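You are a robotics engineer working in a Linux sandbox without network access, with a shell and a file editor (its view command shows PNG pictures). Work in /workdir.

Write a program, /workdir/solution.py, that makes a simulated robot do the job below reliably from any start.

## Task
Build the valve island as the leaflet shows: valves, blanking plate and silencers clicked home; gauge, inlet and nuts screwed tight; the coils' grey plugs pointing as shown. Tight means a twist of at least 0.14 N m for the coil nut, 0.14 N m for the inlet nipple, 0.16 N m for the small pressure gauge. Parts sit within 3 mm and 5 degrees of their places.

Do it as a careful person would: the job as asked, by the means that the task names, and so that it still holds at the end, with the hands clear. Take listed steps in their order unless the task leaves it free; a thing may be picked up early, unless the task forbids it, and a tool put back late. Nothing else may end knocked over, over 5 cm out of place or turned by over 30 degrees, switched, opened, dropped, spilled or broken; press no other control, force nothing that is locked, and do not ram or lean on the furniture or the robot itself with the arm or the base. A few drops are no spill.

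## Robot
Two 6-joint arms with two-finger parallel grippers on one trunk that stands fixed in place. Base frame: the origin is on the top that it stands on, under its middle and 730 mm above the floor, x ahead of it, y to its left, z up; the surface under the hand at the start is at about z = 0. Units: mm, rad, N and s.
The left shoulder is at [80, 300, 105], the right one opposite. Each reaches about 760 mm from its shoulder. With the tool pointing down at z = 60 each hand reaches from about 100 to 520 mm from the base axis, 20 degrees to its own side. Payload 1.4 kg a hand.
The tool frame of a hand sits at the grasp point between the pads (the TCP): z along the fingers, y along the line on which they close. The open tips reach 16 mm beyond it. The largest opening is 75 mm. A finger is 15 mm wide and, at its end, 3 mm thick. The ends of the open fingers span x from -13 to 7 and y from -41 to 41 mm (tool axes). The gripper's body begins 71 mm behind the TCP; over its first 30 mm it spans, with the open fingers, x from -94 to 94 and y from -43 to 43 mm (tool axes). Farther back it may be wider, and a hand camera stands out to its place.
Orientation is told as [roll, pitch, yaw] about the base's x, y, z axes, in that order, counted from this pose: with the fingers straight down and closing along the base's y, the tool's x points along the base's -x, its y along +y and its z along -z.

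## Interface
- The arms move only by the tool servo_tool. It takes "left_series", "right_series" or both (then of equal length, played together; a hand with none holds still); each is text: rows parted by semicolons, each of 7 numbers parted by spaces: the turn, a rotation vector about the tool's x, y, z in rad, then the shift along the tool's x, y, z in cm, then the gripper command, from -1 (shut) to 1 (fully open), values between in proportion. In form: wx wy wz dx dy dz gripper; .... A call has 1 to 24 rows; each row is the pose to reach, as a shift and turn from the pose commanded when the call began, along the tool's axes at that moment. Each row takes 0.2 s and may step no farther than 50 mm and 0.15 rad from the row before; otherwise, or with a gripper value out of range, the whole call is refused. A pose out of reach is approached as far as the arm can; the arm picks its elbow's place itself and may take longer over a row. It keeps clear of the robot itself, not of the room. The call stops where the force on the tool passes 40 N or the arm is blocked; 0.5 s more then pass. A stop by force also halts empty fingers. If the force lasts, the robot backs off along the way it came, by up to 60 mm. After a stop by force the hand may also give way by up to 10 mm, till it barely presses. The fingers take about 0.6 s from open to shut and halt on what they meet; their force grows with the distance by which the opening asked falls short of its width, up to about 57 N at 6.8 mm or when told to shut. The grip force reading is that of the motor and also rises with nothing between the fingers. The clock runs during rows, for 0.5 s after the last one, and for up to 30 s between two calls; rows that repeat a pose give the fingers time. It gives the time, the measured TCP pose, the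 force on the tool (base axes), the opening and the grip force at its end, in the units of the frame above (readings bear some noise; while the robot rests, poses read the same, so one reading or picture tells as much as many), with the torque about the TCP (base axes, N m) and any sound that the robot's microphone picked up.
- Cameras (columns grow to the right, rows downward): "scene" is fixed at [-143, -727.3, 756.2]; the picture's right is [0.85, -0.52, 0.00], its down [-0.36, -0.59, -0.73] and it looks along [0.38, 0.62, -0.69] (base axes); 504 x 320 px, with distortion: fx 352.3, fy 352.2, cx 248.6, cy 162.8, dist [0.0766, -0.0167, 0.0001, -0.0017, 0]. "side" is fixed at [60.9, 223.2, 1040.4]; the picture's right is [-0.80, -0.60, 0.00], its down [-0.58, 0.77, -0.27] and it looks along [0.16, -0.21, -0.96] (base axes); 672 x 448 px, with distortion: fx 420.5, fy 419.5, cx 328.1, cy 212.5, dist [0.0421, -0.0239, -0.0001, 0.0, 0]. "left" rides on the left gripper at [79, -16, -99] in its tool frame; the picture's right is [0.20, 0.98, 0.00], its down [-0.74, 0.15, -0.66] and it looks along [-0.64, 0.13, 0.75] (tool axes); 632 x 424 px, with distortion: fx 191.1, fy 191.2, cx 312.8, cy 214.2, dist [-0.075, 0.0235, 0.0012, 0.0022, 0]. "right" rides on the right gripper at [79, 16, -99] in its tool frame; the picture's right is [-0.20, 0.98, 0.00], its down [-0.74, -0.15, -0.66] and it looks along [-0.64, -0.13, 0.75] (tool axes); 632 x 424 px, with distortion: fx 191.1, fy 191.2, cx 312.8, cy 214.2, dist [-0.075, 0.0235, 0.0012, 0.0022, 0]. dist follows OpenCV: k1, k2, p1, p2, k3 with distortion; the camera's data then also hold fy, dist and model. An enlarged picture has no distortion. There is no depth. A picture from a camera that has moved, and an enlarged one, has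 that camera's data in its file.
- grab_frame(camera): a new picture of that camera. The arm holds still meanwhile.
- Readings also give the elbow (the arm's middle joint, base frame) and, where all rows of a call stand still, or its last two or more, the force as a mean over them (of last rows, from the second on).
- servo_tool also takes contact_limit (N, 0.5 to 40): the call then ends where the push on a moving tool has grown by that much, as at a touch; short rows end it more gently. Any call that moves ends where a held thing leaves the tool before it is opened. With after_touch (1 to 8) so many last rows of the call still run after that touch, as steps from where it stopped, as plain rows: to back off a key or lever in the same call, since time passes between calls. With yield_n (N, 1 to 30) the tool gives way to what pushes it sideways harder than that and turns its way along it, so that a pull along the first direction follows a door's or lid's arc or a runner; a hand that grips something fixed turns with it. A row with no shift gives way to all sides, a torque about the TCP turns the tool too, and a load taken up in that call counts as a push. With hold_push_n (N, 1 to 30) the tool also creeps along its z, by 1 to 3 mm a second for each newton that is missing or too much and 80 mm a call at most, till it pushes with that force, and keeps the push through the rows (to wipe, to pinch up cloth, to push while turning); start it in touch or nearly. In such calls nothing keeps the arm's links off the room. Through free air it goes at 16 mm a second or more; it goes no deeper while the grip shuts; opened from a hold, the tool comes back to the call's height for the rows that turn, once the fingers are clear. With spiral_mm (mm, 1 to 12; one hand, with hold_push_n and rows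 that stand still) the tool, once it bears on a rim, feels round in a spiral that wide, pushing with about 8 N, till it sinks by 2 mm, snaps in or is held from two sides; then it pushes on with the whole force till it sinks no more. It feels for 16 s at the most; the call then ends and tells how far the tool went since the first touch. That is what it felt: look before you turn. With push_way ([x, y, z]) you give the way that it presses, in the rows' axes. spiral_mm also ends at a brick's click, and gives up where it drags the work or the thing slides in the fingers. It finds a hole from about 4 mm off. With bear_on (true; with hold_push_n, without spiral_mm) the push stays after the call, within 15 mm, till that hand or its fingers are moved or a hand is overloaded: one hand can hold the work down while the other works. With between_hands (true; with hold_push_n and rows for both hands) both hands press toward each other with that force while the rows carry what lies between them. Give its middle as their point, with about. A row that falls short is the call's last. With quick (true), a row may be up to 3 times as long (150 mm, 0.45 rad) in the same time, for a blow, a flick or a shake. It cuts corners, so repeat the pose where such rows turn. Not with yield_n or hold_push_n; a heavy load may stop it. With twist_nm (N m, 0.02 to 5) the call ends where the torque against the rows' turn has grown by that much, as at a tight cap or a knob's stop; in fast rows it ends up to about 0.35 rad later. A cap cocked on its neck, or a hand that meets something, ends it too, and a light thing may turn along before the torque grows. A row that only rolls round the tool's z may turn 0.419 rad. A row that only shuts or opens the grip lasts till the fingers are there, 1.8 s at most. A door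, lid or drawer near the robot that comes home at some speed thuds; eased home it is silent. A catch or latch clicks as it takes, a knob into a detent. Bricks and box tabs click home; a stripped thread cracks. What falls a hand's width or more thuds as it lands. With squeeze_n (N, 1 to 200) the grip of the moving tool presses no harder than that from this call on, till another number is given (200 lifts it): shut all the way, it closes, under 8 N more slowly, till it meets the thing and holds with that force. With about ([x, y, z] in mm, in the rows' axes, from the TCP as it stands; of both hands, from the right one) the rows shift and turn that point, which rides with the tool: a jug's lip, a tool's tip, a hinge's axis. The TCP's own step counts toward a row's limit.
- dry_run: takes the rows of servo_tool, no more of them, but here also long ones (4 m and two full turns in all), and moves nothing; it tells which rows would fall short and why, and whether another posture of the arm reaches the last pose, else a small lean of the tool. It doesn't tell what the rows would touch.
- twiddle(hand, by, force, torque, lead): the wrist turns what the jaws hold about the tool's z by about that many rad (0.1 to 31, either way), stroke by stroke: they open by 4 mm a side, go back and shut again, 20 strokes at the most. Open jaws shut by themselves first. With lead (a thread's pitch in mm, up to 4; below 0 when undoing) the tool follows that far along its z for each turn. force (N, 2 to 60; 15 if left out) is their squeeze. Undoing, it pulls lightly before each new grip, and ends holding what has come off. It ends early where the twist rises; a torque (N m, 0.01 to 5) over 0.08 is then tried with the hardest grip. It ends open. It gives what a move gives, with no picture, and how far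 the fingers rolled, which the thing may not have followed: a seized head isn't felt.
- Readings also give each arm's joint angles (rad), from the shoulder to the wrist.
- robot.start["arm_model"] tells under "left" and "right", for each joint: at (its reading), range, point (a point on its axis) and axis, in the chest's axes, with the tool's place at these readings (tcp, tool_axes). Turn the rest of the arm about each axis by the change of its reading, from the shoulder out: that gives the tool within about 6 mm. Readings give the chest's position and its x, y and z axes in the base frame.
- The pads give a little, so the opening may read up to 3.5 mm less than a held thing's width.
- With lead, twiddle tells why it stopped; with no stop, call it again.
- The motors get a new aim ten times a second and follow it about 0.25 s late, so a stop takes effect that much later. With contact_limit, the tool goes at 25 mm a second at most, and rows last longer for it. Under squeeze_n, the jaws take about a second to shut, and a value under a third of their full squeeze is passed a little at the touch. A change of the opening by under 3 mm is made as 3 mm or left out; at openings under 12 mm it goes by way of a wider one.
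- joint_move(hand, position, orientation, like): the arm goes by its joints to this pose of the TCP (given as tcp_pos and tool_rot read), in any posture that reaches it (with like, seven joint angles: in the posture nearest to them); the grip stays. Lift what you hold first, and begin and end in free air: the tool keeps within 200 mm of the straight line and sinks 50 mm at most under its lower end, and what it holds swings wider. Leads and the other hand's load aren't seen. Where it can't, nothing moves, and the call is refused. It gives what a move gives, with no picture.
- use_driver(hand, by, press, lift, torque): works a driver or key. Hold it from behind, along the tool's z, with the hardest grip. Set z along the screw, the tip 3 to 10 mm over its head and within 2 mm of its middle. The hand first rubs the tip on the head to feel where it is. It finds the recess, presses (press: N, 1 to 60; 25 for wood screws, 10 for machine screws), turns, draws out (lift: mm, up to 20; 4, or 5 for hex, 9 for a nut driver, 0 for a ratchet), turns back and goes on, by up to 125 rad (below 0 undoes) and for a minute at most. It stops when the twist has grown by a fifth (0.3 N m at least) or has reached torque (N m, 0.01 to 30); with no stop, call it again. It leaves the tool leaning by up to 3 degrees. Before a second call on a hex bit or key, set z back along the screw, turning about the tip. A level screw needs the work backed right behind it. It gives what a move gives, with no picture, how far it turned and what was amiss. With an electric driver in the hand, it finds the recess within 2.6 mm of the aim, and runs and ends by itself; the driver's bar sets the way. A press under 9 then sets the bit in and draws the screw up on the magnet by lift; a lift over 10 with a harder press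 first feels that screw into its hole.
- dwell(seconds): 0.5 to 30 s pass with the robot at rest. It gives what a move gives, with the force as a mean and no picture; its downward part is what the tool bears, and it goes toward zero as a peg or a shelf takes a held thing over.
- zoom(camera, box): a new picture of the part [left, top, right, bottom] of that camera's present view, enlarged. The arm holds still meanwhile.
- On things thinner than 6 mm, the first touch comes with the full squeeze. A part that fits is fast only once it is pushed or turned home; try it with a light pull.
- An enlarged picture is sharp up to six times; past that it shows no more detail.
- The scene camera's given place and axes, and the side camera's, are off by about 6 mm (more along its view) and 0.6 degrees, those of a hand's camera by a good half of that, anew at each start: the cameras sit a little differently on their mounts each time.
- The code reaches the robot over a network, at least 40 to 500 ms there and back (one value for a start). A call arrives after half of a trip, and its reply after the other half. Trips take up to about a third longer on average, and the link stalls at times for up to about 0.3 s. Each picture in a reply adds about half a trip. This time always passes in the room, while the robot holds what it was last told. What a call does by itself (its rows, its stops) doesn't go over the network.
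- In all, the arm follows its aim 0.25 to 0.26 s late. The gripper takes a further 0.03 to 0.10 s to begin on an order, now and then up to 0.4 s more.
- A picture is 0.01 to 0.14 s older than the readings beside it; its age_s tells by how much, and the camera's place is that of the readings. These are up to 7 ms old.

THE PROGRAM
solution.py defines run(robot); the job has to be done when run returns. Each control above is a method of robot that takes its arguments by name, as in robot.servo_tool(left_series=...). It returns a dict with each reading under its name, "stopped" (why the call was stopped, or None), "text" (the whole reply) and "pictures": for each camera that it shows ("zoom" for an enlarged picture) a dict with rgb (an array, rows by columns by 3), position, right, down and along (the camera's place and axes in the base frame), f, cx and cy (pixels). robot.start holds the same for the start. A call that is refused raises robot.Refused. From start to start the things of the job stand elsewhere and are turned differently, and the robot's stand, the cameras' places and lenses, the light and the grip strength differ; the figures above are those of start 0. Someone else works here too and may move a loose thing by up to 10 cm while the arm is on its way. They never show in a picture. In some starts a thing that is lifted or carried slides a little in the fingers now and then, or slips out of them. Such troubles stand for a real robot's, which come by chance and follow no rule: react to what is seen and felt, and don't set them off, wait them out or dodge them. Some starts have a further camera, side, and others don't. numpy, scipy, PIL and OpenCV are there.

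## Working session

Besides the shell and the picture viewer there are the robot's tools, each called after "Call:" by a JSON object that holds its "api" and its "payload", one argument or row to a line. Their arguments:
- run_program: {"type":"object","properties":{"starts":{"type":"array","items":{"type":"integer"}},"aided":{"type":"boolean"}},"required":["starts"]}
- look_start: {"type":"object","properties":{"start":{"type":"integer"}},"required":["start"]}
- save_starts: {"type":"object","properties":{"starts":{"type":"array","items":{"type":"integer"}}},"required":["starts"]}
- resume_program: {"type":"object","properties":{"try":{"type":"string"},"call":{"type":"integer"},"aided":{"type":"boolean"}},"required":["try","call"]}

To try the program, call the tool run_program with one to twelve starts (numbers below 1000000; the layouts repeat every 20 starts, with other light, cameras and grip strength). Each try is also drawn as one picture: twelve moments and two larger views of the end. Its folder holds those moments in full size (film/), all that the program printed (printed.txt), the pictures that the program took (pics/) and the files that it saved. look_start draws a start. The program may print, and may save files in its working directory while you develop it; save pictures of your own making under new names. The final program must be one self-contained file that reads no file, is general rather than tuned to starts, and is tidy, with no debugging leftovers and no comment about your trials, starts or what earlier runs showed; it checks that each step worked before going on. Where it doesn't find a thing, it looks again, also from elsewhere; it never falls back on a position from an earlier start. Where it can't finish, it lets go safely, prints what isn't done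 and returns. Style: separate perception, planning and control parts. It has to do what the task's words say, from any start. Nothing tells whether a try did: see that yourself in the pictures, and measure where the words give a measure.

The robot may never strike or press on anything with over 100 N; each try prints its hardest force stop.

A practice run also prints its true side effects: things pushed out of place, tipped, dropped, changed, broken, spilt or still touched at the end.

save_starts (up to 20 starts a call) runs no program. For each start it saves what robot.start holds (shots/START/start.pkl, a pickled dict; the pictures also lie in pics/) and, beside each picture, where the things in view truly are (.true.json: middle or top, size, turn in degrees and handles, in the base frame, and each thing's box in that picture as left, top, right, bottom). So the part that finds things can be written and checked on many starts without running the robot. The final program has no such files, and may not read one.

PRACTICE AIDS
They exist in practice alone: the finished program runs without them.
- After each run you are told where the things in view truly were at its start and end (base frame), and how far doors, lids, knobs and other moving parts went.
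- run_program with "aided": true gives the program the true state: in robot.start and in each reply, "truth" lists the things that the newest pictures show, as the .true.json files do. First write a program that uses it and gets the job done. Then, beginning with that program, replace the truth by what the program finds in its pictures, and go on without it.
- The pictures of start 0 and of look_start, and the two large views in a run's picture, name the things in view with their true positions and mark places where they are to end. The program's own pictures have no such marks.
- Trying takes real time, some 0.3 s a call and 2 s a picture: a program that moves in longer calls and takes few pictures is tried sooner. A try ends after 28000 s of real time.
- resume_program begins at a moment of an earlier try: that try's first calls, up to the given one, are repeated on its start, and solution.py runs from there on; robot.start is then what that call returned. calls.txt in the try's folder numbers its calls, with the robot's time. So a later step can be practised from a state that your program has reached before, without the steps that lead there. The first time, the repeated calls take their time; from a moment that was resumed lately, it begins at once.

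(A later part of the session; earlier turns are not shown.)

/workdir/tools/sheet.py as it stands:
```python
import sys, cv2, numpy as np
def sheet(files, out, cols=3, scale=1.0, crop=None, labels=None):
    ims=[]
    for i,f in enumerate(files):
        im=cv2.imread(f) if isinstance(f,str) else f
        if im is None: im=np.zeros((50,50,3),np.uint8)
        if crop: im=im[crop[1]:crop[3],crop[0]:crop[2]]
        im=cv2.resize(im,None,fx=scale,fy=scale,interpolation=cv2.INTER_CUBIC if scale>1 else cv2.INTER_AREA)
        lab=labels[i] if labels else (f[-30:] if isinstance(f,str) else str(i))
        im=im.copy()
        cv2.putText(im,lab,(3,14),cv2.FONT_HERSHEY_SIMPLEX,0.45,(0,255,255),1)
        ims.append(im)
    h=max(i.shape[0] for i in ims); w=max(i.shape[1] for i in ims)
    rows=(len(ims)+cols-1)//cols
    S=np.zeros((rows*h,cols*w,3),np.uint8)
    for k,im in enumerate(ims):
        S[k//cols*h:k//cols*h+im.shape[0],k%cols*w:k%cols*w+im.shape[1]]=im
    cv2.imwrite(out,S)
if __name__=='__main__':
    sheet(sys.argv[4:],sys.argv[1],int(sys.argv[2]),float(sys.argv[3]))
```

```bash
cd /workdir; d=$(ls -d runs/* | tail -1); cat $d/printed.txt $d/calls.txt; ls $d/pics
```

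```text
/workdir/runs/004_start20 ['.link', 'solution.py', 'printed.txt', 'pics'] True 2
== up real 0.20 [] None
{'time_s': 0.8, 'left_tcp_pos': [396.0, 296.6, 145.1], 'left_tool_rot': [-0.005, 0.01, 0.002], 'left_contact_force': [-3.8, -0.3, -2.0], 'left_moment': [0.0, -0.02, -0.03], 'left_finger_gap': 75.0, 'left_grip_force': 0.0, 'left_joint angles': [0.007, 0.447, 0.0, 1.199, 1.508, 1.566, 0.009], 'left_elbow': [194.0, 298.9, 342.9], "left joints allow a turn about the tool's z of": [2.094, -2.094]}
time_s: 0.8
left_tcp_pos: [396.0, 296.6, 145.1]
left_tool_rot: [-0.005, 0.01, 0.002]
left_contact_force: [-3.8, -0.3, -2.0]
left_moment: [0.0, -0.02, -0.03]
left_finger_gap: 75.0
left_grip_force: 0.0
left_joint angles: [0.007, 0.447, 0.0, 1.199, 1.508, 1.566, 0.009]
left_elbow: [194.0, 298.9, 342.9]
right_tcp_pos: [398.6, -295.6, 126.8]
right_tool_rot: [0.005, 0.019, 0.004]
right_contact_force: [0.7, -1.2, -0.6]
right_moment: [-0.02, -0.01, 0.02]
right_finger_gap: 75.0
right_grip_force: 0.0
right_joint angles: [0.009, 0.456, 0.0, 1.26, 1.445, 1.566, 0.007]
right_elbow: [196.0, -298.9, 341.9]
left joints allow a turn about the tool's z of: [2.094, -2.094]
chest position: [-0.0, -0.0, 105.1]
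chest axes: [[1.0, 0.0, 0.0], [0.0, 1.0, 0.0], [0.0, 0.0, 1.0]]
dict_keys(['stopped', 'text', 'time_s', 'left_tcp_pos', 'left_tool_rot', 'left_contact_force', 'left_moment', 'left_finger_gap', 'left_grip_force', 'left_joint angles', 'left_elbow', 'right_tcp_pos', 'right_tool_rot', 'right_contact_force', 'right_moment', 'right_finger_gap', 'right_grip_force', 'right_joint angles', 'right_elbow', "left joints allow a turn about the tool's z of", 'chest position', 'chest axes', 'truth', 'pictures'])
== 1mm real 0.18 [] None
{'time_s': 1.6, 'left_tcp_pos': [396.1, 296.5, 145.2], 'left_tool_rot': [-0.005, 0.01, 0.002], 'left_contact_force': [-1.3, 0.1, -0.3], 'left_moment': [0.01, 0.0, -0.02], 'left_finger_gap': 75.0, 'left_grip_force': 0.1, 'left_joint angles': [0.007, 0.445, 0.0, 1.199, 1.506, 1.566, 0.009], 'left_elbow': [194.0, 298.9, 342.9], "left joints allow a turn about the tool's z of": [2.094, -2.094]}
== 1mm real 0.18 [] None
{'time_s': 2.5, 'left_tcp_pos': [396.2, 296.2, 145.2], 'left_tool_rot': [-0.005, 0.01, 0.002], 'left_contact_force': [-0.1, 0.1, 1.0], 'left_moment': [-0.04, 0.0, 0.02], 'left_finger_gap': 75.0, 'left_grip_force': 0.0, 'left_joint angles': [0.007, 0.445, 0.0, 1.199, 1.506, 1.566, 0.009], 'left_elbow': [194.0, 298.9, 342.9], "left joints allow a turn about the tool's z of": [2.094, -2.094]}
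== 1mm real 0.18 [] None
{'time_s': 3.3, 'left_tcp_pos': [395.3, 295.6, 144.3], 'left_tool_rot': [-0.005, 0.014, 0.0], 'left_contact_force': [-0.4, -0.4, 0.1], 'left_moment': [0.02, 0.02, 0.04], 'left_finger_gap': 75.0, 'left_grip_force': 0.0, 'left_joint angles': [0.009, 0.445, 0.0, 1.203, 1.506, 1.566, 0.009], 'left_elbow': [194.0, 298.9, 342.9], "left joints allow a turn about the tool's z of": [2.094, -2.094]}
== 1mm real 0.17 [] None
{'time_s': 4.1, 'left_tcp_pos': [394.4, 296.4, 143.5], 'left_tool_rot': [-0.005, 0.018, 0.002], 'left_contact_force': [1.4, -0.3, 1.1], 'left_moment': [-0.02, 0.03, 0.0], 'left_finger_gap': 75.0, 'left_grip_force': 0.1, 'left_joint angles': [0.007, 0.445, 0.0, 1.208, 1.506, 1.566, 0.009], 'left_elbow': [194.0, 298.9, 342.9], "left joints allow a turn about the tool's z of": [2.094, -2.094]}
== dwell real 0.92 [] None
{'time_s': 9.8, 'left_tcp_pos': [394.3, 296.4, 143.5], 'left_tool_rot': [-0.005, 0.018, 0.002], 'left_contact_force': [0.7, -0.2, 0.3], 'left_mean force': [1.14, -0.1, 0.46], 'left_moment': [0.0, 0.0, 0.0], 'left_finger_gap': 75.0, 'left_grip_force': 0.0, 'left_joint angles': [0.007, 0.445, 0.0, 1.21, 1.506, 1.566, 0.009], 'left_elbow': [194.0, 298.9, 342.9]}
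== long real 1.18 [] None
{'time_s': 15.2, 'left_tcp_pos': [322.9, 177.1, 145.8], 'left_tool_rot': [-0.003, 0.024, 0.0], 'left_contact_force': [1.8, -0.9, 0.2], 'left_moment': [-0.03, 0.0, -0.01], 'left_finger_gap': 75.0, 'left_grip_force': 0.0, 'left_joint angles': [0.375, 0.248, 0.0, 1.468, 1.449, 1.559, 0.375], 'left_elbow': [139.1, 269.1, 361.0], "left joints allow a turn about the tool's z of": [2.618, -1.745]}
== jm real 0.35 [] None
{'time_s': 16.3, 'left_tcp_pos': [298.9, 100.7, 160.7], 'left_tool_rot': [-0.004, -0.004, -0.693], 'left_contact_force': [-2.0, 1.3, -1.5], 'left_moment': [-0.03, -0.01, 0.01], 'left_finger_gap': 75.0, 'left_grip_force': 0.0, 'left_joint angles': [0.695, 0.333, 0.0, 1.29, 1.513, 1.567, 0.0], 'left_elbow': [142.0, 232.1, 354.2]}
time_s: 16.3
left_tcp_pos: [298.9, 100.7, 160.7]
left_tool_rot: [-0.004, -0.004, -0.693]
left_contact_force: [-2.0, 1.3, -1.5]
left_moment: [-0.03, -0.01, 0.01]
left_finger_gap: 75.0
left_grip_force: 0.0
left_joint angles: [0.695, 0.333, 0.0, 1.29, 1.513, 1.567, 0.0]
left_elbow: [142.0, 232.1, 354.2
== grab real 0.41 ['left'] None
{}
taken
== dry real 0.09 [] None
{'left hand would fall short': 'row 1 (row 1: joint 4 at its end (1 is at the shoulder); short by 197.0 mm and 0.0 rad; no clear posture reaches the last pose from here)'}
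left hand would fall short: row 1 (row 1: joint 4 at its end (1 is at the shoulder); short by 197.0 mm and 0.0 rad; no clear posture reaches the last pose from here)
== tw real 1.35 [] the jaws are shut, and hold nothing
{'time_s': 23.2, 'left_tcp_pos': [299.6, 100.0, 160.4], 'left_tool_rot': [-0.002, -0.004, -0.696], 'left_contact_force': [0.9, 0.3, 0.3], 'left_mean force': [0.04, 0.09, -0.03], 'left_moment': [-0.02, 0.02, -0.01], 'left_finger_gap': 0.8, 'left_grip_force': 0.1, 'left_joint angles': [0.695, 0.337, 0.0, 1.288, 1.513, 1.569, -0.002], 'left_elbow': [141.9, 231.0, 354.0]}
time_s: 23.2
left_tcp_pos: [299.6, 100.0, 160.4]
left_tool_rot: [-0.002, -0.004, -0.696]
left_contact_force: [0.9, 0.3, 0.3]
left_mean force: [0.04, 0.09, -0.03]
left_moment: [-0.02, 0.02, -0.01]
left_finger_gap: 0.8
left_grip_force: 0.1
left_joint angles: [0.695, 0.337, 0.0, 1.288, 1.513, 1.569, -0.002]
left_elbow: [141.9, 231.0, 354.0]
right_tcp_pos: [398.6, -295.7, 126.8]
right_tool_rot: [0.005, 0.019, 0.002]
right_contact_force: [0.1, -1.2, -0.3]
right_mean force: [-0.18, 0.03, 0.05]
right_moment: [0.01, -0.02, 0.01]
right_finger_gap: 75.0
right_grip_force: 0.0
right_joint angles: [0.009, 0.456, 0.0, 1.26, 1.445, 1.566, 0.007]
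right_elbow: [196.0, -298.9, 341.9]
chest position: [-0.0, -0.0, 105.1]
chest axes: [[1.0, 0.0, 0.0], [0.0, 1.0, 0.0], [0.0, 0.0, 1.0]]
fingers rolled: 0.0
strokes: 0
stopped: the jaws are shut, and hold nothing
[{'name': 'valve manifold', 'centre': [238.0, -82.0, 20.0], 'size': [292.0, 100.0, 40.0], 'yaw': -2.0, 'tilt': 0, 'foot_top_z': [0.0, 40.0]}, {'name': 'solenoid coil', 'centre': [421.0, 224.0, 23.0], 'size': [24.0, 44.0, 28.0], 'yaw': -171.0, 'tilt': 0, 'foot_top_z': [9.0, 37.0]}]
1 0.8 s servo_tool
2 1.6 s servo_tool
3 2.5 s servo_tool
4 3.3 s servo_tool
5 4.1 s servo_tool
6 9.8 s dwell
7 15.2 s servo_tool
8 16.3 s joint_move
9 16.4 s grab_frame
10 16.6 s dry_run
11 23.2 s twiddle
000_left.json
000_left.png
000_right.json
000_right.png
000_scene.json
000_scene.png
000_side.json
000_side.png
011_left.json
011_left.png
```

```bash
cd /workdir; mkdir -p dev; cat > dev/core.py <<'E'
import numpy as np, cv2
from scipy.spatial.transform import Rotation
DOWN = np.diag([-1.0, 1.0, -1.0])
def unit(v):
    v=np.asarray(v,float); return v/max(np.linalg.norm(v),1e-12)
def rot(v): return cv2.Rodrigues(np.asarray(v,float))[0]
def rotvec(R): return Rotation.from_matrix(R[:3,:3]).as_rotvec()
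def pose(R=None,p=(0,0,0)):
    T=np.eye(4); 
    if R is not None: T[:3,:3]=R
    T[:3,3]=p; return T
def inv(T): return pose(T[:3,:3].T,-T[:3,:3].T@T[:3,3])
def apply(T,P): return np.asarray(P,float)@T[:3,:3].T+T[:3,3]
def tool_pose(p,rpy): return pose(Rotation.from_euler('xyz',rpy).as_matrix()@DOWN,p)
def tool_rpy(T): return Rotation.from_matrix(T[:3,:3]@DOWN).as_euler('xyz')
USED=[0,1,3,4,5,6]
class Kin:
    def __init__(s,m,chest):
        s.q0=np.array(m['at'])[USED]; s.lim=np.array(m['range'])[USED]
        s.pt=np.array(m['point'])[USED]+chest; s.ax=np.array([unit(a) for a in np.array(m['axis'])[USED]])
        u,_,vt=np.linalg.svd(np.array(m['tool_axes']).T)
        s.T0=pose(u@vt,np.array(m['tcp'])+chest)
    def chain(s,q):
        T=np.eye(4); out=[]
        for i in range(6):
            R=rot(s.ax[i]*(q[i]-s.q0[i])); T=T@pose(R,s.pt[i]-R@s.pt[i]); out.append(T)
        return out
    def fk(s,q): return s.chain(q)[-1]@s.T0
    def jac(s,q):
        ch=s.chain(q); T=ch[-1]@s.T0; J=np.zeros((6,6))
        for i in range(6):
            a=ch[i][:3,:3]@s.ax[i]; p=apply(ch[i],s.pt[i]); J[:3,i]=np.cross(a,T[:3,3]-p); J[3:,i]=a
        return T,J
    def ik(s,T,q):
        q=np.array(q,float)
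        for _ in range(60):
            F,J=s.jac(q); e=np.r_[T[:3,3]-F[:3,3],200*rotvec(T[:3,:3]@F[:3,:3].T)]
            if np.linalg.norm(e)<1e-3: return q
            J[3:]*=200
            d=np.linalg.solve(J.T@J+25*np.eye(6),J.T@e); q=np.clip(q+d*min(1,0.4/np.abs(d).max()),s.lim[:,0],s.lim[:,1])
        return None
def cam_pose(p): return pose(np.array([p['right'],p['down'],p['along']],float).T,p['position'])
def project(p,P,T=None):
    T=cam_pose(p) if T is None else T
    Q=apply(inv(T),np.atleast_2d(P)); x=Q[:,:2]/Q[:,2:]
    if 'dist' in p:
        k1,k2,p1,p2,k3=p['dist']; r2=(x**2).sum(1); g=1+k1*r2+k2*r2**2
        x=np.c_[x[:,0]*g+2*p1*x[:,0]*x[:,1]+p2*(r2+2*x[:,0]**2),x[:,1]*g+p1*(r2+2*x[:,1]**2)+2*p2*x[:,0]*x[:,1]]
    return x*[p['f'],p.get('fy',p['f'])]+[p['cx'],p['cy']]
E
cat > solution.py <<'E'
import sys; sys.path.insert(0,'/workdir/dev')
from core import *
import pickle, time
def run(robot):
    S=robot.start
    man=[t for t in S['truth'] if t['name']=='valve manifold'][0]
    c=np.array(man['centre']); yaw=np.radians(man['yaw'])
    M=pose(rot([0,0,yaw]),[c[0],c[1],0])
    box=apply(M,[[x,y,z] for x in(-150,150) for y in(-52,52) for z in(0,42)])
    rng=np.random.default_rng(1); log=[]
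    for hand in('left','right'):
        K=Kin(S['arm_model'][hand],np.array(S['chest position']))
        home=tool_pose(S[hand+'_tcp_pos'],S[hand+'_tool_rot'])
        pic=S['pictures'][hand]; X=inv(home)@cam_pose(pic)
        sg=1 if hand=='left' else -1
        robot.joint_move(hand=hand,position=[300,300*sg,170],orientation=[0,0,0])
        n=0
        while n<40:
            p=c+rng.uniform([-170,-170,0],[130,170,0]); p[2]=rng.uniform(110,260)
            if p[0]<190 or p[0]>400 or p[1]*sg<-130: continue
            tilt=rng.normal(0,0.45,2) if n%2 else np.zeros(2)
            if np.linalg.norm(tilt)>1.0: continue
            T=pose(rot([*tilt,0])@rot([0,0,rng.uniform(-3.1,3.1)])@DOWN,p)
            q=K.ik(T,K.q0)
            if q is None or (q-K.lim[:,0]).min()<0.03 or (K.lim[:,1]-q).min()<0.03: continue
            C=T@X; Q=apply(inv(C),box)
            if Q[:,2].min()<30 or C[2,3]<120 or C[0,3]>470: continue
            uv=project(pic,box,C)
            if uv[:,0].min()<0 or uv[:,0].max()>632 or uv[:,1].min()<0 or uv[:,1].mean()>200 : continue
            try: r=robot.joint_move(hand=hand,position=[float(x) for x in p],orientation=[float(x) for x in tool_rpy(T)])
            except robot.Refused as e: print('ref',e); continue
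            r=robot.dwell(seconds=0.5)
            b=[max(0,uv[:,0].min()-20),max(0,uv[:,1].min()-20),min(632,uv[:,0].max()+20),min(424,uv[:,1].max()+20)]
            z=robot.zoom(camera=hand,box=[int(x) for x in b])['pictures']['zoom']
            log.append(dict(hand=hand,cmd=T,qc=q,r={k:v for k,v in r.items() if k not in('truth','text')},pic=z,box=b)); n+=1
        robot.joint_move(hand=hand,position=[300,300*sg,170],orientation=[0,0,0])
    pickle.dump(dict(log=log,start=S),open('cal.pkl','wb'))
E
```

```text
(no output)
```

Call:
{"api": "run_program", "payload": {
  "starts": [26,32],
  "aided": true
}}

```text
start 26: the program ran to its end; ended at 273 s after 244 calls; force stops 0; side effects: none; picture: runs/005_start26/film.png
truly, at the start (base frame, mm): valve manifold middle [259.0, -1.0, 20.0], turned -170.0 degrees; solenoid coil middle [321.0, 268.0, 23.0], turned -71.0 degrees; solenoid coil middle [341.0, 172.0, 23.0], turned -128.0 degrees; solenoid coil middle [434.0, 161.0, 23.0], turned 84.0 degrees; blue valve middle [270.0, 195.0, 43.0], turned -90.0 degrees; coil nut middle [206.0, -308.0, 15.0], turned 112.0 degrees; red valve middle [277.0, 388.0, 22.0], turned 90.0 degrees; green valve middle [235.0, 261.0, 22.0], turned 109.0 degrees; coil nut middle [279.0, -480.0, 15.0], turned -116.0 degrees; blanking plate middle [331.0, -234.0, 13.0], turned -98.0 degrees; silencer middle [315.0, -352.0, 17.0], turned 64.0 degrees; silencer middle [443.0, -358.0, 8.0], turned -18.0 degrees; inlet nipple middle [425.0, -276.0, 19.0], turned 65.0 degrees; small pressure gauge middle [292.0, -414.0, 27.0], turned 53.0 degrees; valve board middle [315.0, 265.0, 10.0], turned -90.0 degrees; fittings board middle [292.0, -378.0, 13.0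], turned -91.0 degrees
truly, at the end (base frame, mm): valve manifold middle [259.0, -1.0, 20.0], turned -170.0 degrees; solenoid coil middle [321.0, 268.0, 23.0], turned -71.0 degrees; solenoid coil middle [341.0, 172.0, 23.0], turned -128.0 degrees; solenoid coil middle [434.0, 161.0, 23.0], turned 84.0 degrees; blue valve middle [270.0, 195.0, 43.0], turned -90.0 degrees; coil nut middle [206.0, -308.0, 15.0], turned 112.0 degrees; red valve middle [277.0, 388.0, 22.0], turned 90.0 degrees; coil nut middle [247.0, -207.0, 6.0], turned -162.0 degrees; green valve middle [235.0, 261.0, 22.0], turned 109.0 degrees; coil nut middle [279.0, -480.0, 15.0], turned -116.0 degrees; blanking plate middle [331.0, -234.0, 13.0], turned -98.0 degrees; silencer middle [315.0, -352.0, 17.0], turned 64.0 degrees; silencer middle [443.0, -358.0, 8.0], turned -18.0 degrees; inlet nipple middle [425.0, -276.0, 19.0], turned 65.0 degrees; small pressure gauge middle [292.0, -414.0, 27.0], turned 53.0 degrees; valve board middle [315.0, 265.0, 10.0], turned -90.0 degrees

start 32: the program ran to its end; ended at 298 s after 244 calls; force stops 0; side effects: none; picture: runs/005_start32/film.png
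truly, at the start (base frame, mm): valve manifold middle [317.0, -1.0, 20.0], turned 139.0 degrees; solenoid coil middle [506.0, 458.0, 12.0], turned -40.0 degrees; solenoid coil middle [413.0, 352.0, 23.0], turned -119.0 degrees; solenoid coil middle [425.0, 216.0, 23.0], turned -135.0 degrees; blue valve middle [342.0, 226.0, 22.0], turned 27.0 degrees; coil nut middle [316.0, -192.0, 15.0], turned -30.0 degrees; red valve middle [267.0, 410.0, 22.0], turned -14.0 degrees; coil nut middle [263.0, -231.0, 15.0], turned -52.0 degrees; green valve middle [334.0, 298.0, 22.0], turned -4.0 degrees; coil nut middle [414.0, -441.0, 11.0], turned -100.0 degrees; blanking plate middle [465.0, -204.0, 17.0], turned 21.0 degrees; silencer middle [411.0, -201.0, 17.0], turned -179.0 degrees; silencer middle [384.0, -277.0, 17.0], turned 63.0 degrees; inlet nipple middle [392.0, -340.0, 19.0], turned 165.0 degrees; small pressure gauge middle [463.0, -298.0, 27.0], turned -5.0 degrees; valve board middle [365.0, 315.0, 10.0], turned -90.0 degrees
truly, at the end (base frame, mm): valve manifold middle [317.0, -1.0, 20.0], turned 139.0 degrees; solenoid coil middle [506.0, 458.0, 12.0], turned -40.0 degrees; solenoid coil middle [413.0, 352.0, 23.0], turned -119.0 degrees; solenoid coil middle [425.0, 216.0, 23.0], turned -135.0 degrees; blue valve middle [342.0, 226.0, 22.0], turned 27.0 degrees; coil nut middle [316.0, -192.0, 15.0], turned -30.0 degrees; red valve middle [267.0, 410.0, 22.0], turned -14.0 degrees; coil nut middle [263.0, -231.0, 15.0], turned -52.0 degrees; green valve middle [334.0, 298.0, 22.0], turned -4.0 degrees; coil nut middle [414.0, -441.0, 11.0], turned -100.0 degrees; blanking plate middle [465.0, -204.0, 17.0], turned 21.0 degrees; silencer middle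 [411.0, -201.0, 17.0], turned -179.0 degrees; silencer middle [384.0, -277.0, 17.0], turned 63.0 degrees; inlet nipple middle [392.0, -340.0, 19.0], turned 165.0 degrees; small pressure gauge middle [463.0, -298.0, 27.0], turned -5.0 degrees; valve board middle [365.0, 315.0, 10.0], turned -90.0 degrees
```

```bash
cd /workdir; ls -la --time-style=full-iso runs/00[56]*/ | grep -E "solution|cal.pkl"; tail -n2 runs/00[56]*/calls.txt; python3 - <<'E'
import pickle,sys,glob; sys.path[:0]=['tools','dev']
from sheet import sheet
L=pickle.load(open(glob.glob('runs/005*/cal.pkl')[0],'rb'))['log']
sheet([l['pic']['rgb'][...,::-1] for l in L[:6]+L[40:43]],'v/a.png',3,1)
print([(l['pic']['f'],l['pic']['rgb'].shape) for l in L[:6]])
E
```

```text
-rw-r--r-- 1 agent agent 67000437 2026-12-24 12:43:35.262107876 +0000 cal.pkl
-rw-r--r-- 1 agent agent     2163 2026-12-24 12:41:42.898304646 +0000 solution.py
-rw-r--r-- 1 agent agent 67000513 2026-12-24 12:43:35.586107889 +0000 cal.pkl
-rw-r--r-- 1 agent agent     2163 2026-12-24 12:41:43.108853337 +0000 solution.py
==> runs/005_start26/calls.txt <==
243 271.0 s zoom
244 273.0 s joint_move

==> runs/005_start32/calls.txt <==
243 296.0 s zoom
244 298.0 s joint_move
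[(269.2, (421, 632, 3)), (345.6, (421, 632, 3)), (327.3, (421, 632, 3)), (361.3, (421, 632, 3)), (311.9, (421, 632, 3)), (382.2, (421, 632, 3))]
```

View /workdir/v/a.png

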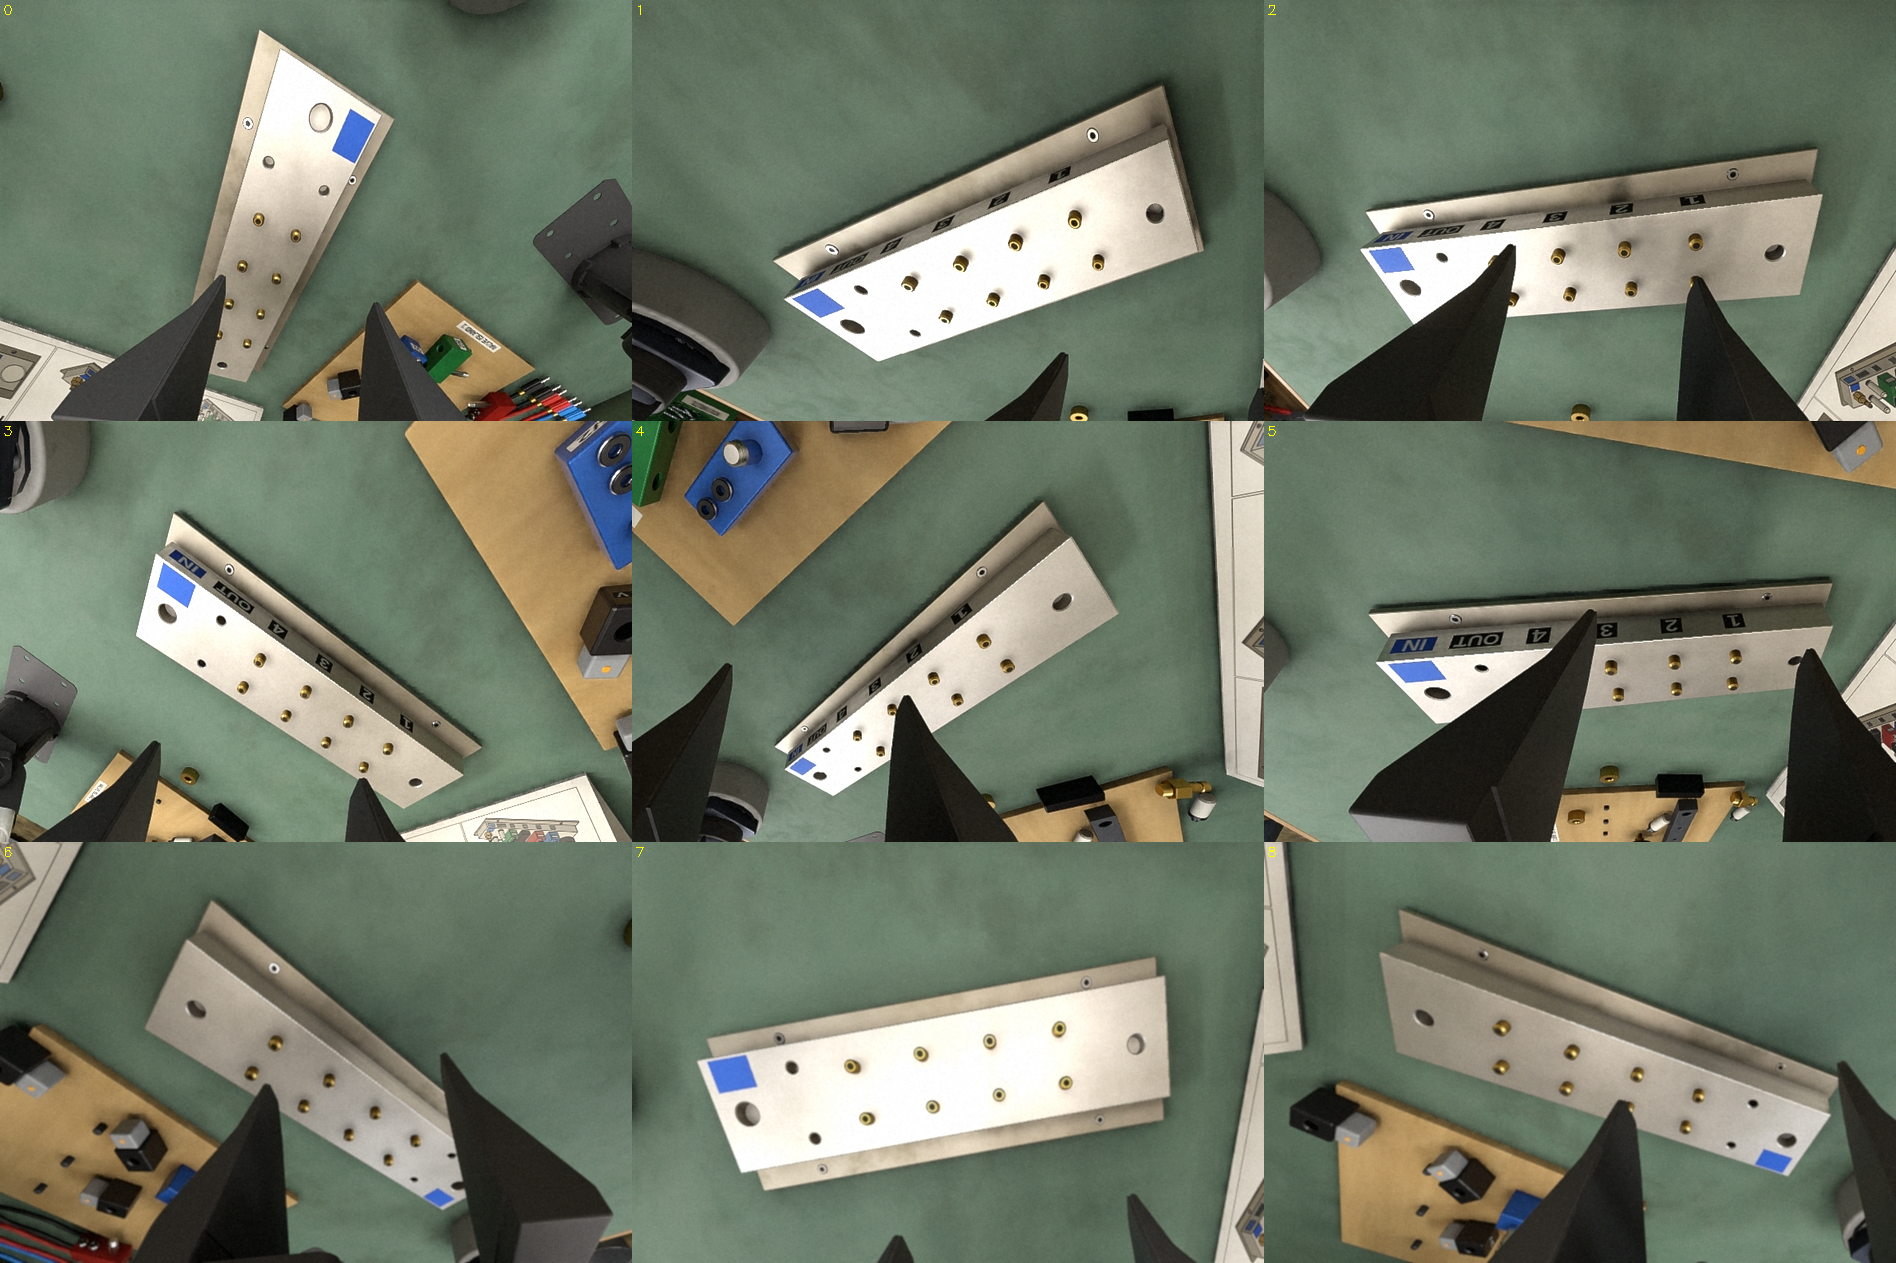

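```bash
cd /workdir; cat > dev/fit.py <<'E'
from core import *
class Solid:
    """Convex frustum along z."""
    def __init__(s, ring, z0, z1, colour, top=None, smooth=False, place=None, edges=True):
        ring=np.asarray(ring,float); top=ring if top is None else np.asarray(top,float); n=len(ring)
        V=np.r_[np.c_[ring,np.full(n,z0)],np.c_[top,np.full(n,z1)]]
        if place is not None: V=apply(place,V)
        s.V=V; s.n=n; s.colour=colour; s.smooth=smooth; s.has_edges=edges
        s.faces=[[i,(i+1)%n,n+(i+1)%n,n+i] for i in range(n)]+[list(range(n))[::-1],list(range(n,2*n))]
        N=[]
        for f in s.faces:
            P=V[f]; N.append(unit(np.cross(P,np.roll(P,-1,0)).sum(0)))
        s.N=np.array(N); s.d=np.array([s.N[k]@V[f].mean(0) for k,f in enumerate(s.faces)])
        s.c=V.mean(0); s.r=np.linalg.norm(V-s.c,axis=1).max()
    def edge_list(s):
        n=s.n
        for i in range(n):
            j=(i+1)%n
            yield s.V[i],s.V[j],s.N[i],s.N[n],False
            yield s.V[n+i],s.V[n+j],s.N[i],s.N[n+1],False
            yield s.V[i],s.V[n+i],s.N[i-1 if i else n-1],s.N[i],s.smooth
def circle(r,c=(0,0),n=32,phase=0.0):
    a=phase+2*np.pi*np.arange(n)/n; return np.c_[np.cos(a),np.sin(a)]*r+c
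def rect(x0,x1,y0,y1): return np.array([[x0,y0],[x1,y0],[x1,y1],[x0,y1]],float)
def box(x0,x1,y0,y1,z0,z1,colour,**k): return Solid(rect(x0,x1,y0,y1),z0,z1,colour,**k)
def cyl(d,z0,z1,colour,c=(0,0),d1=None,n=32,**k):
    return Solid(circle(d/2,c,n),z0,z1,colour,None if d1 is None else circle(d1/2,c,n),True,**k)
class Mark:
    def __init__(s,ring,z,colour,up=1,place=None):
        s.V=np.c_[ring,np.full(len(ring),z)]; s.N=np.array([0,0,float(up)]); s.colour=colour
        if place is not None: s.V=apply(place,s.V); s.N=place[:3,:3]@s.N
    def edge_list(s):
        for a,b in zip(s.V,np.roll(s.V,-1,0)): yield a,b,s.N,s.N,False
class Shape:
    def __init__(s,solids,marks=(),step=2.0,counts=None):
        s.solids=solids; s.marks=marks; rows=[]; s.counts=[]
        k=0
        for idx,o in enumerate([*solids,*marks]):
            if not getattr(o,'has_edges',True): continue
            for a,b,n1,n2,sm in o.edge_list():
                L=np.linalg.norm(b-a); m=max(1,int(round(L/step))) if counts is None else counts[k]; k+=1; s.counts.append(m)
                for t in (np.arange(m)+.5)/m: rows.append([*(a+t*(b-a)),*unit(b-a),*n1,*n2,sm,L/m,idx])
        E=np.array(rows); s.P,s.D,s.N1,s.N2,s.smooth,s.len,s.owner=E[:,:3],E[:,3:6],E[:,6:9],E[:,9:12],E[:,12]>0,E[:,13],E[:,14].astype(int)
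        s.V=np.concatenate([o.V for o in solids])
    def hides(s,P,eye,margin=0.15):
        out=np.zeros(len(P),bool); D=eye-P; L2=(D*D).sum(1)
        for o in s.solids:
            t=np.clip(((o.c-P)*D).sum(1)/L2,0,1); near=np.nonzero((((P+t[:,None]*D-o.c)**2).sum(1)<(o.r+max(0,-margin))**2)&~out)[0]
            if not len(near): continue
            a=P[near]@o.N.T-(o.d-margin); b=D[near]@o.N.T; b[np.abs(b)<1e-9]=1e-9; t=-a/b
            out[near]=np.maximum(np.where(b<0,t,0).max(1),0)<np.where(b>0,t,1).min(1).clip(None,1)
        return out
    def visible(s,eye):
        W=eye-s.P; W/=np.linalg.norm(W,axis=1)[:,None]; a=(W*s.N1).sum(1); b=(W*s.N2).sum(1)
        i=np.nonzero(np.where(s.smooth,a*b<0,np.maximum(a,b)>0.08))[0]
        i=i[~s.hides(s.P[i],eye)]
        return i
class Picture:
    def __init__(s,p):
        s.rgb=p['rgb']; s.f=p['f']; s.c=np.array([p['cx'],p['cy']]); s.T=cam_pose(p); s.raw=p
        u,_,vt=np.linalg.svd(s.T[:3,:3]); s.T[:3,:3]=u@vt
        s.h,s.w=s.rgb.shape[:2]; s._tone=None
    @property
    def tone(s):
        if s._tone is None: s._tone=cv2.GaussianBlur(np.log(s.rgb.astype(np.float32)+25),(0,0),0.8)
        return s._tone
    def pix(s,Q): return Q[...,:2]/Q[...,2:]*s.f+s.c
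    def inside(s,uv,m=2): return (uv[...,0]>m)&(uv[...,1]>m)&(uv[...,0]<s.w-1-m)&(uv[...,1]<s.h-1-m)
def find_edges(pic,uv,nrm,reach):
    step=max(0.7,reach/14); off=np.arange(-int(reach/step)-2,int(reach/step)+3)*step
    tan=np.c_[-nrm[:,1],nrm[:,0]]; prof=0
    for k in(-1.5,0,1.5):
        xy=(uv[:,None]+off[None,:,None]*nrm[:,None]+k*tan[:,None]).astype(np.float32)
        prof=prof+cv2.remap(pic.tone,xy[...,0],xy[...,1],cv2.INTER_LINEAR,borderMode=cv2.BORDER_REPLICATE)/3
    g=np.linalg.norm(prof[:,2:]-prof[:,:-2],axis=2)/(2*min(step,1.5))
    a,b,c=g[:,:-2],g[:,1:-1],g[:,2:]
    peak=(b>a)&(b>=c); at=off[2:-2]+step*0.5*(a-c)/np.minimum(a-2*b+c,-1e-9)*peak
    return at,np.where(peak,b*b/(b*b+0.04**2),0)
def skew(v): return np.array([[0,-v[2],v[1]],[v[2],0,-v[0]],[-v[1],v[0],0]])
def nudge(T,d): return T@pose(rot(d[3:]),d[:3])
def edge_terms(shape,pic,C,reach,blockers=()):
    """C: shape in camera frame."""
    eye=inv(C)[:3,3]; i=shape.visible(eye)
    Q=apply(C,shape.P[i]); keep=(Q[:,2]>20)&pic.inside(pic.pix(Q))
    for b,B in blockers:
        keep[keep]=~b.hides(apply(inv(B),Q[keep]),inv(B)[:3,3],-0.7)
    i=i[keep]; Q=Q[keep]
    if len(i)<4: return None
    uv=pic.pix(Q); t=pic.pix(Q+0.01*shape.D[i]@C[:3,:3].T)-uv; L=np.linalg.norm(t,axis=1)+1e-12; nrm=np.c_[-t[:,1],t[:,0]]/L[:,None]
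    w=shape.len[i]*np.clip(L/0.01*Q[:,2]/pic.f,0,1)
    at,st=find_edges(pic,uv,nrm,reach)
    g=np.c_[nrm,-(nrm*Q[:,:2]).sum(1)/Q[:,2]]*(pic.f/Q[:,2:])@C[:3,:3]
    J=np.c_[g,np.cross(shape.P[i],g)]
    return dict(i=i,uv=uv,nrm=nrm,w=w,at=at,st=st,J=J,g=g,scale=pic.f/Q[:,2])
def match(t,d,sig):
    e=t['at']-(t['J']@d)[:,None]; k=t['st']*np.exp(-0.5*(e/sig)**2); j=k.argmax(1); r=np.arange(len(j))
    return e[r,j],k[r,j]
def fit(shape,views,T,sigmas=(8,4,2,1.2),prior=(20,20,20,.3,.3,.3)):
    """views: (picture, camera pose, blockers)"""
    T0=T.copy(); Wp=np.diag(1/np.array(prior,float)**2)
    for sig in sigmas:
        terms=[t for t in(edge_terms(shape,p,inv(Tc)@T,2.5*sig,[(b,inv(Tc)@B) for b,B in bl]) for p,Tc,bl in views) if t]
        if not terms: return T,0,None
        d=np.zeros(6); E=inv(T0)@T; e0=np.r_[E[:3,3],rotvec(E)]
        for _ in range(6):
            H=Wp.copy(); b=-Wp@(e0+d); sc=0; tot=0
            for t in terms:
                e,k=match(t,d,sig); w=k*t['w']/sig**2/4; H+=(t['J']*w[:,None]).T@t['J']; b+=t['J'].T@(w*e); sc+=k@t['w']; tot+=t['w'].sum()
            d=d+np.linalg.solve(H,b)
        T=nudge(T,d)
    return T,sc/tot,H
def draw(pic,shape,C,col=(255,0,255),im=None,k=1,blockers=()):
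    if im is None: im=cv2.resize(np.ascontiguousarray(pic.rgb[...,::-1]),None,fx=k,fy=k,interpolation=cv2.INTER_CUBIC)
    i=shape.visible(inv(C)[:3,3]); Q=apply(C,shape.P[i]); Q=Q[Q[:,2]>10]
    for b,B in blockers: Q=Q[~b.hides(apply(inv(B),Q),inv(B)[:3,3],-0.7)]
    for u,v in (pic.pix(Q)+.5)*k-.5: cv2.circle(im,(int(round(u*16)),int(round(v*16))),10,col,-1,cv2.LINE_AA,4)
    return im
E
cat > dev/t1.py <<'E'
import pickle,sys,glob; sys.path[:0]=['tools','dev']
from fit import *
from sheet import sheet
D=pickle.load(open('runs/005_start26/cal.pkl','rb')); L=D['log']
# rectify a near-top view on the top plane from four hand-read corners
p=Picture(L[41]['pic'])
im=cv2.resize(p.rgb[...,::-1],None,fx=3,fy=3,interpolation=cv2.INTER_CUBIC)
cv2.imwrite('v/a.png',im[250:1100,150:1700])
print(p.T,p.f,p.c)
E
python3 dev/t1.py
```

```text
[[ 9.99900541e-01 -1.32697654e-02 -4.77711860e-03  3.03000000e+02]
 [-1.41029676e-02 -9.43586322e-01 -3.30826178e-01 -2.68000000e+01]
 [-1.17638016e-04  3.30860646e-01 -9.43679617e-01  3.24100000e+02]
 [ 0.00000000e+00  0.00000000e+00  0.00000000e+00  1.00000000e+00]] 430.4 [391.6 424.3]
```

View /workdir/v/a.png

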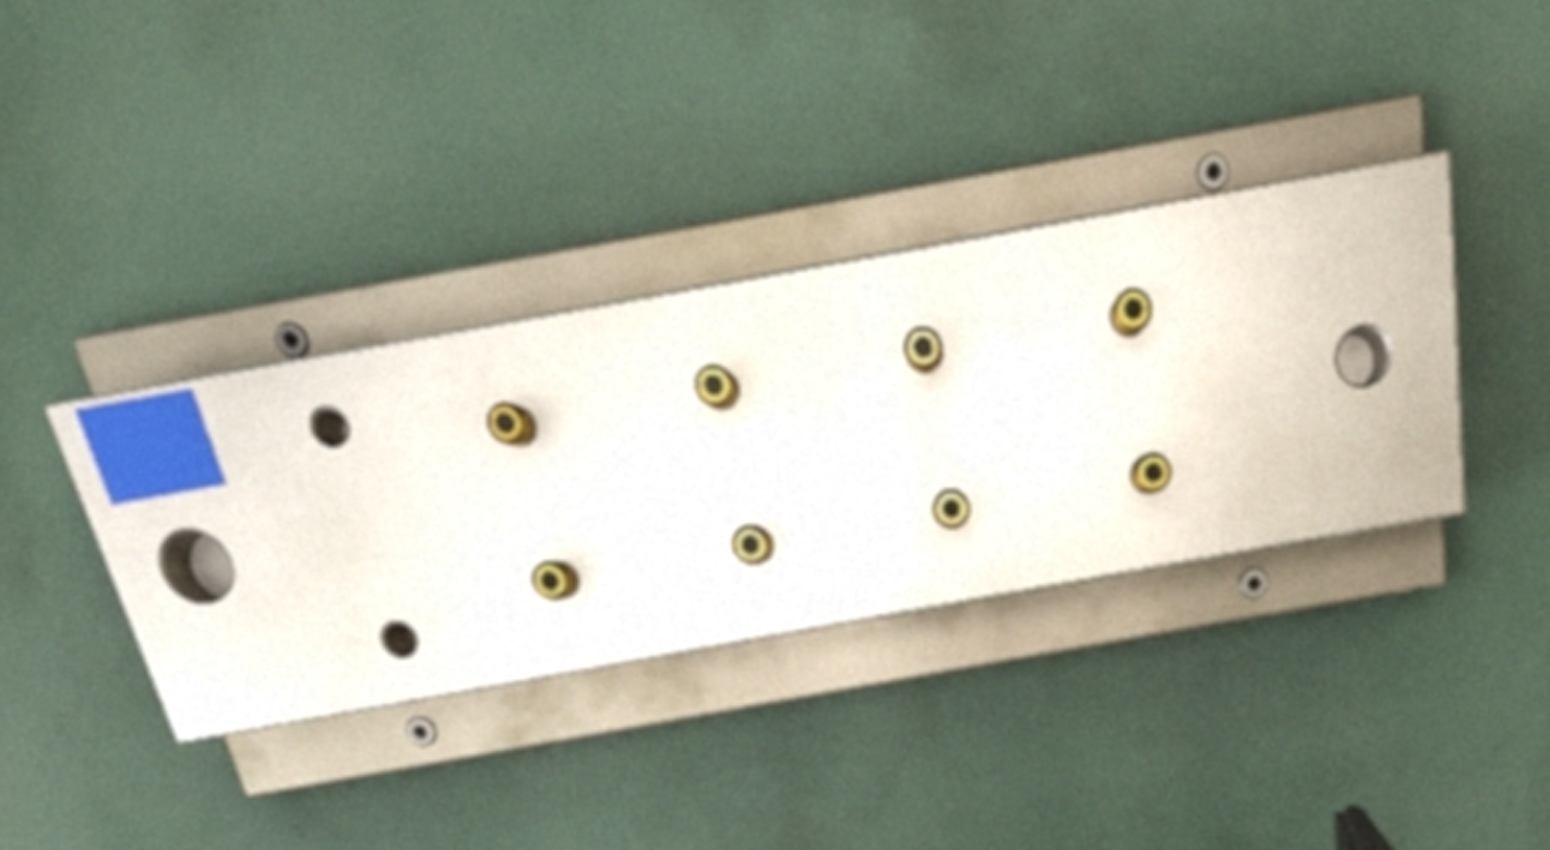

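```bash
cd /workdir; cat > dev/t1.py <<'E'
import pickle,sys,glob; sys.path[:0]=['tools','dev']
from fit import *
D=pickle.load(open('runs/005_start26/cal.pkl','rb')); L=D['log']
p=Picture(L[41]['pic'])
px=lambda u:(np.array(u,float)+[150,250]+.5)/3-.5
K=np.array([[p.f,0,p.c[0]],[0,p.f,p.c[1]],[0,0,1]])
ok,r,t=cv2.solvePnP(np.array([[146,-50,4],[-146,-50,4],[-146,50,4],[146,50,4.]]),px([[76,343],[1420,96],[1445,583],[247,796]]),K,None,flags=cv2.SOLVEPNP_IPPE)
C=pose(rot(r.ravel()),t.ravel()); Ci=inv(C)
print(p.T@C)
def bp(u,z):
    d=Ci[:3,:3]@np.r_[(px(u)-p.c)/p.f,1]; return (Ci[:3,3]+d*(z-Ci[2,3])/d[2]).round(1)
for z in(32,34): print([bp(u,z) for u in[[46,407],[1449,152],[1465,512],[179,742]]])
print('holes',[bp(u,32) for u in[[197,566],[329,426],[399,638],[1362,355]]])
print('tag',[bp(u,32) for u in[[78,410],[193,390],[225,484],[113,504]]])
print('studs',[bp(u,40) for u in[[506,422],[713,384],[922,346],[1133,309],[550,579],[751,543],[951,507],[1153,471]]])
print('screws',[bp(u,4) for u in[[290,339],[1213,171],[421,731],[1253,582]]])
E
python3 dev/t1.py
```

```text
[[ 9.98752381e-01 -3.43977925e-02 -3.62004490e-02  2.54019444e+02]
 [-3.03543472e-02 -9.93810528e-01  1.06860880e-01 -2.94629942e+00]
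 [-3.96521657e-02 -1.05628717e-01 -9.93614754e-01  9.39886048e+00]
 [ 0.00000000e+00  0.00000000e+00  0.00000000e+00  1.00000000e+00]]
[array([-183. ,   -7.4,   32. ]), array([146.2, -66.8,  32. ]), array([162.8,   9.7,  32. ]), array([-172.4,   72.5,   32. ])]
[array([-184.2,   -7.3,   34. ]), array([146.8, -67.1,  34. ]), array([163.6,   9.8,  34. ]), array([-173.6,   72.9,   34. ])]
holes [array([-156.8,   28. ,   32. ]), array([-117.7,   -4.6,   32. ]), array([-110.2,   44.9,   32. ]), array([131.6, -25.2,  32. ])]
tag [array([-175.7,   -6.9,   32. ]), array([-147.8,  -11.7,   32. ]), array([-145.3,    8.9,   32. ]), array([-173.3,   13.9,   32. ])]
studs [array([-78. ,  -6.2,  40. ]), array([-26.5, -15.7,  40. ]), array([ 24.9, -25.1,  40. ]), array([ 76.2, -34.2,  40. ]), array([-72.3,  30.7,  40. ]), array([-19.8,  21. ,  40. ]), array([31.8, 11.4, 40. ]), array([83.4,  1.9, 40. ])]
screws [array([-110. ,  -22.1,    4. ]), array([ 87.8, -57.7,   4. ]), array([-97.2,  62.4,   4. ]), array([104.2,  24.5,   4. ])]
```

```bash
cd /workdir; sed -i 's/flags=cv2.SOLVEPNP_IPPE/flags=cv2.SOLVEPNP_SQPNP/' dev/t1.py; python3 dev/t1.py
```

```text
[[-9.87216486e-01  1.52369104e-01  4.67682251e-02  2.50968870e+02]
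 [-1.52668395e-01 -9.88273291e-01 -2.87460786e-03 -4.10746626e+00]
 [ 4.57817864e-02 -9.97789013e-03  9.98901632e-01  2.07791419e+00]
 [ 0.00000000e+00  0.00000000e+00  0.00000000e+00  1.00000000e+00]]
[array([141. , -32.9,  32. ]), array([-141.6,  -32.7,   32. ]), array([-141.2,   33.9,   32. ]), array([140.3,  33.9,  32. ])]
[array([139.8, -32.5,  34. ]), array([-140.8,  -32.3,   34. ]), array([-140.5,   33.9,   34. ]), array([139.1,  33.8,  34. ])]
holes [array([123.2,   0.4,  32. ]), array([ 87.7, -20.7,  32. ]), array([87.3, 21. , 32. ]), array([-121.6,    0.3,   32. ])]
tag [array([135.1, -31.4,  32. ]), array([111.7, -31.2,  32. ]), array([111.8, -13.7,  32. ]), array([135.2, -13.8,  32. ])]
studs [array([ 50.4, -14.5,  40. ]), array([  8.8, -14.6,  40. ]), array([-33. , -14.6,  40. ]), array([-75. , -14.4,  40. ]), array([50.4, 15.2, 40. ]), array([ 8.4, 15.2, 40. ]), array([-33.1,  15.2,  40. ]), array([-75. ,  15.3,  40. ])]
screws [array([101.6, -43. ,   4. ]), array([-101. ,  -42.9,    4. ]), array([100.6,  41.7,   4. ]), array([-100.5,   41.7,    4. ])]
```

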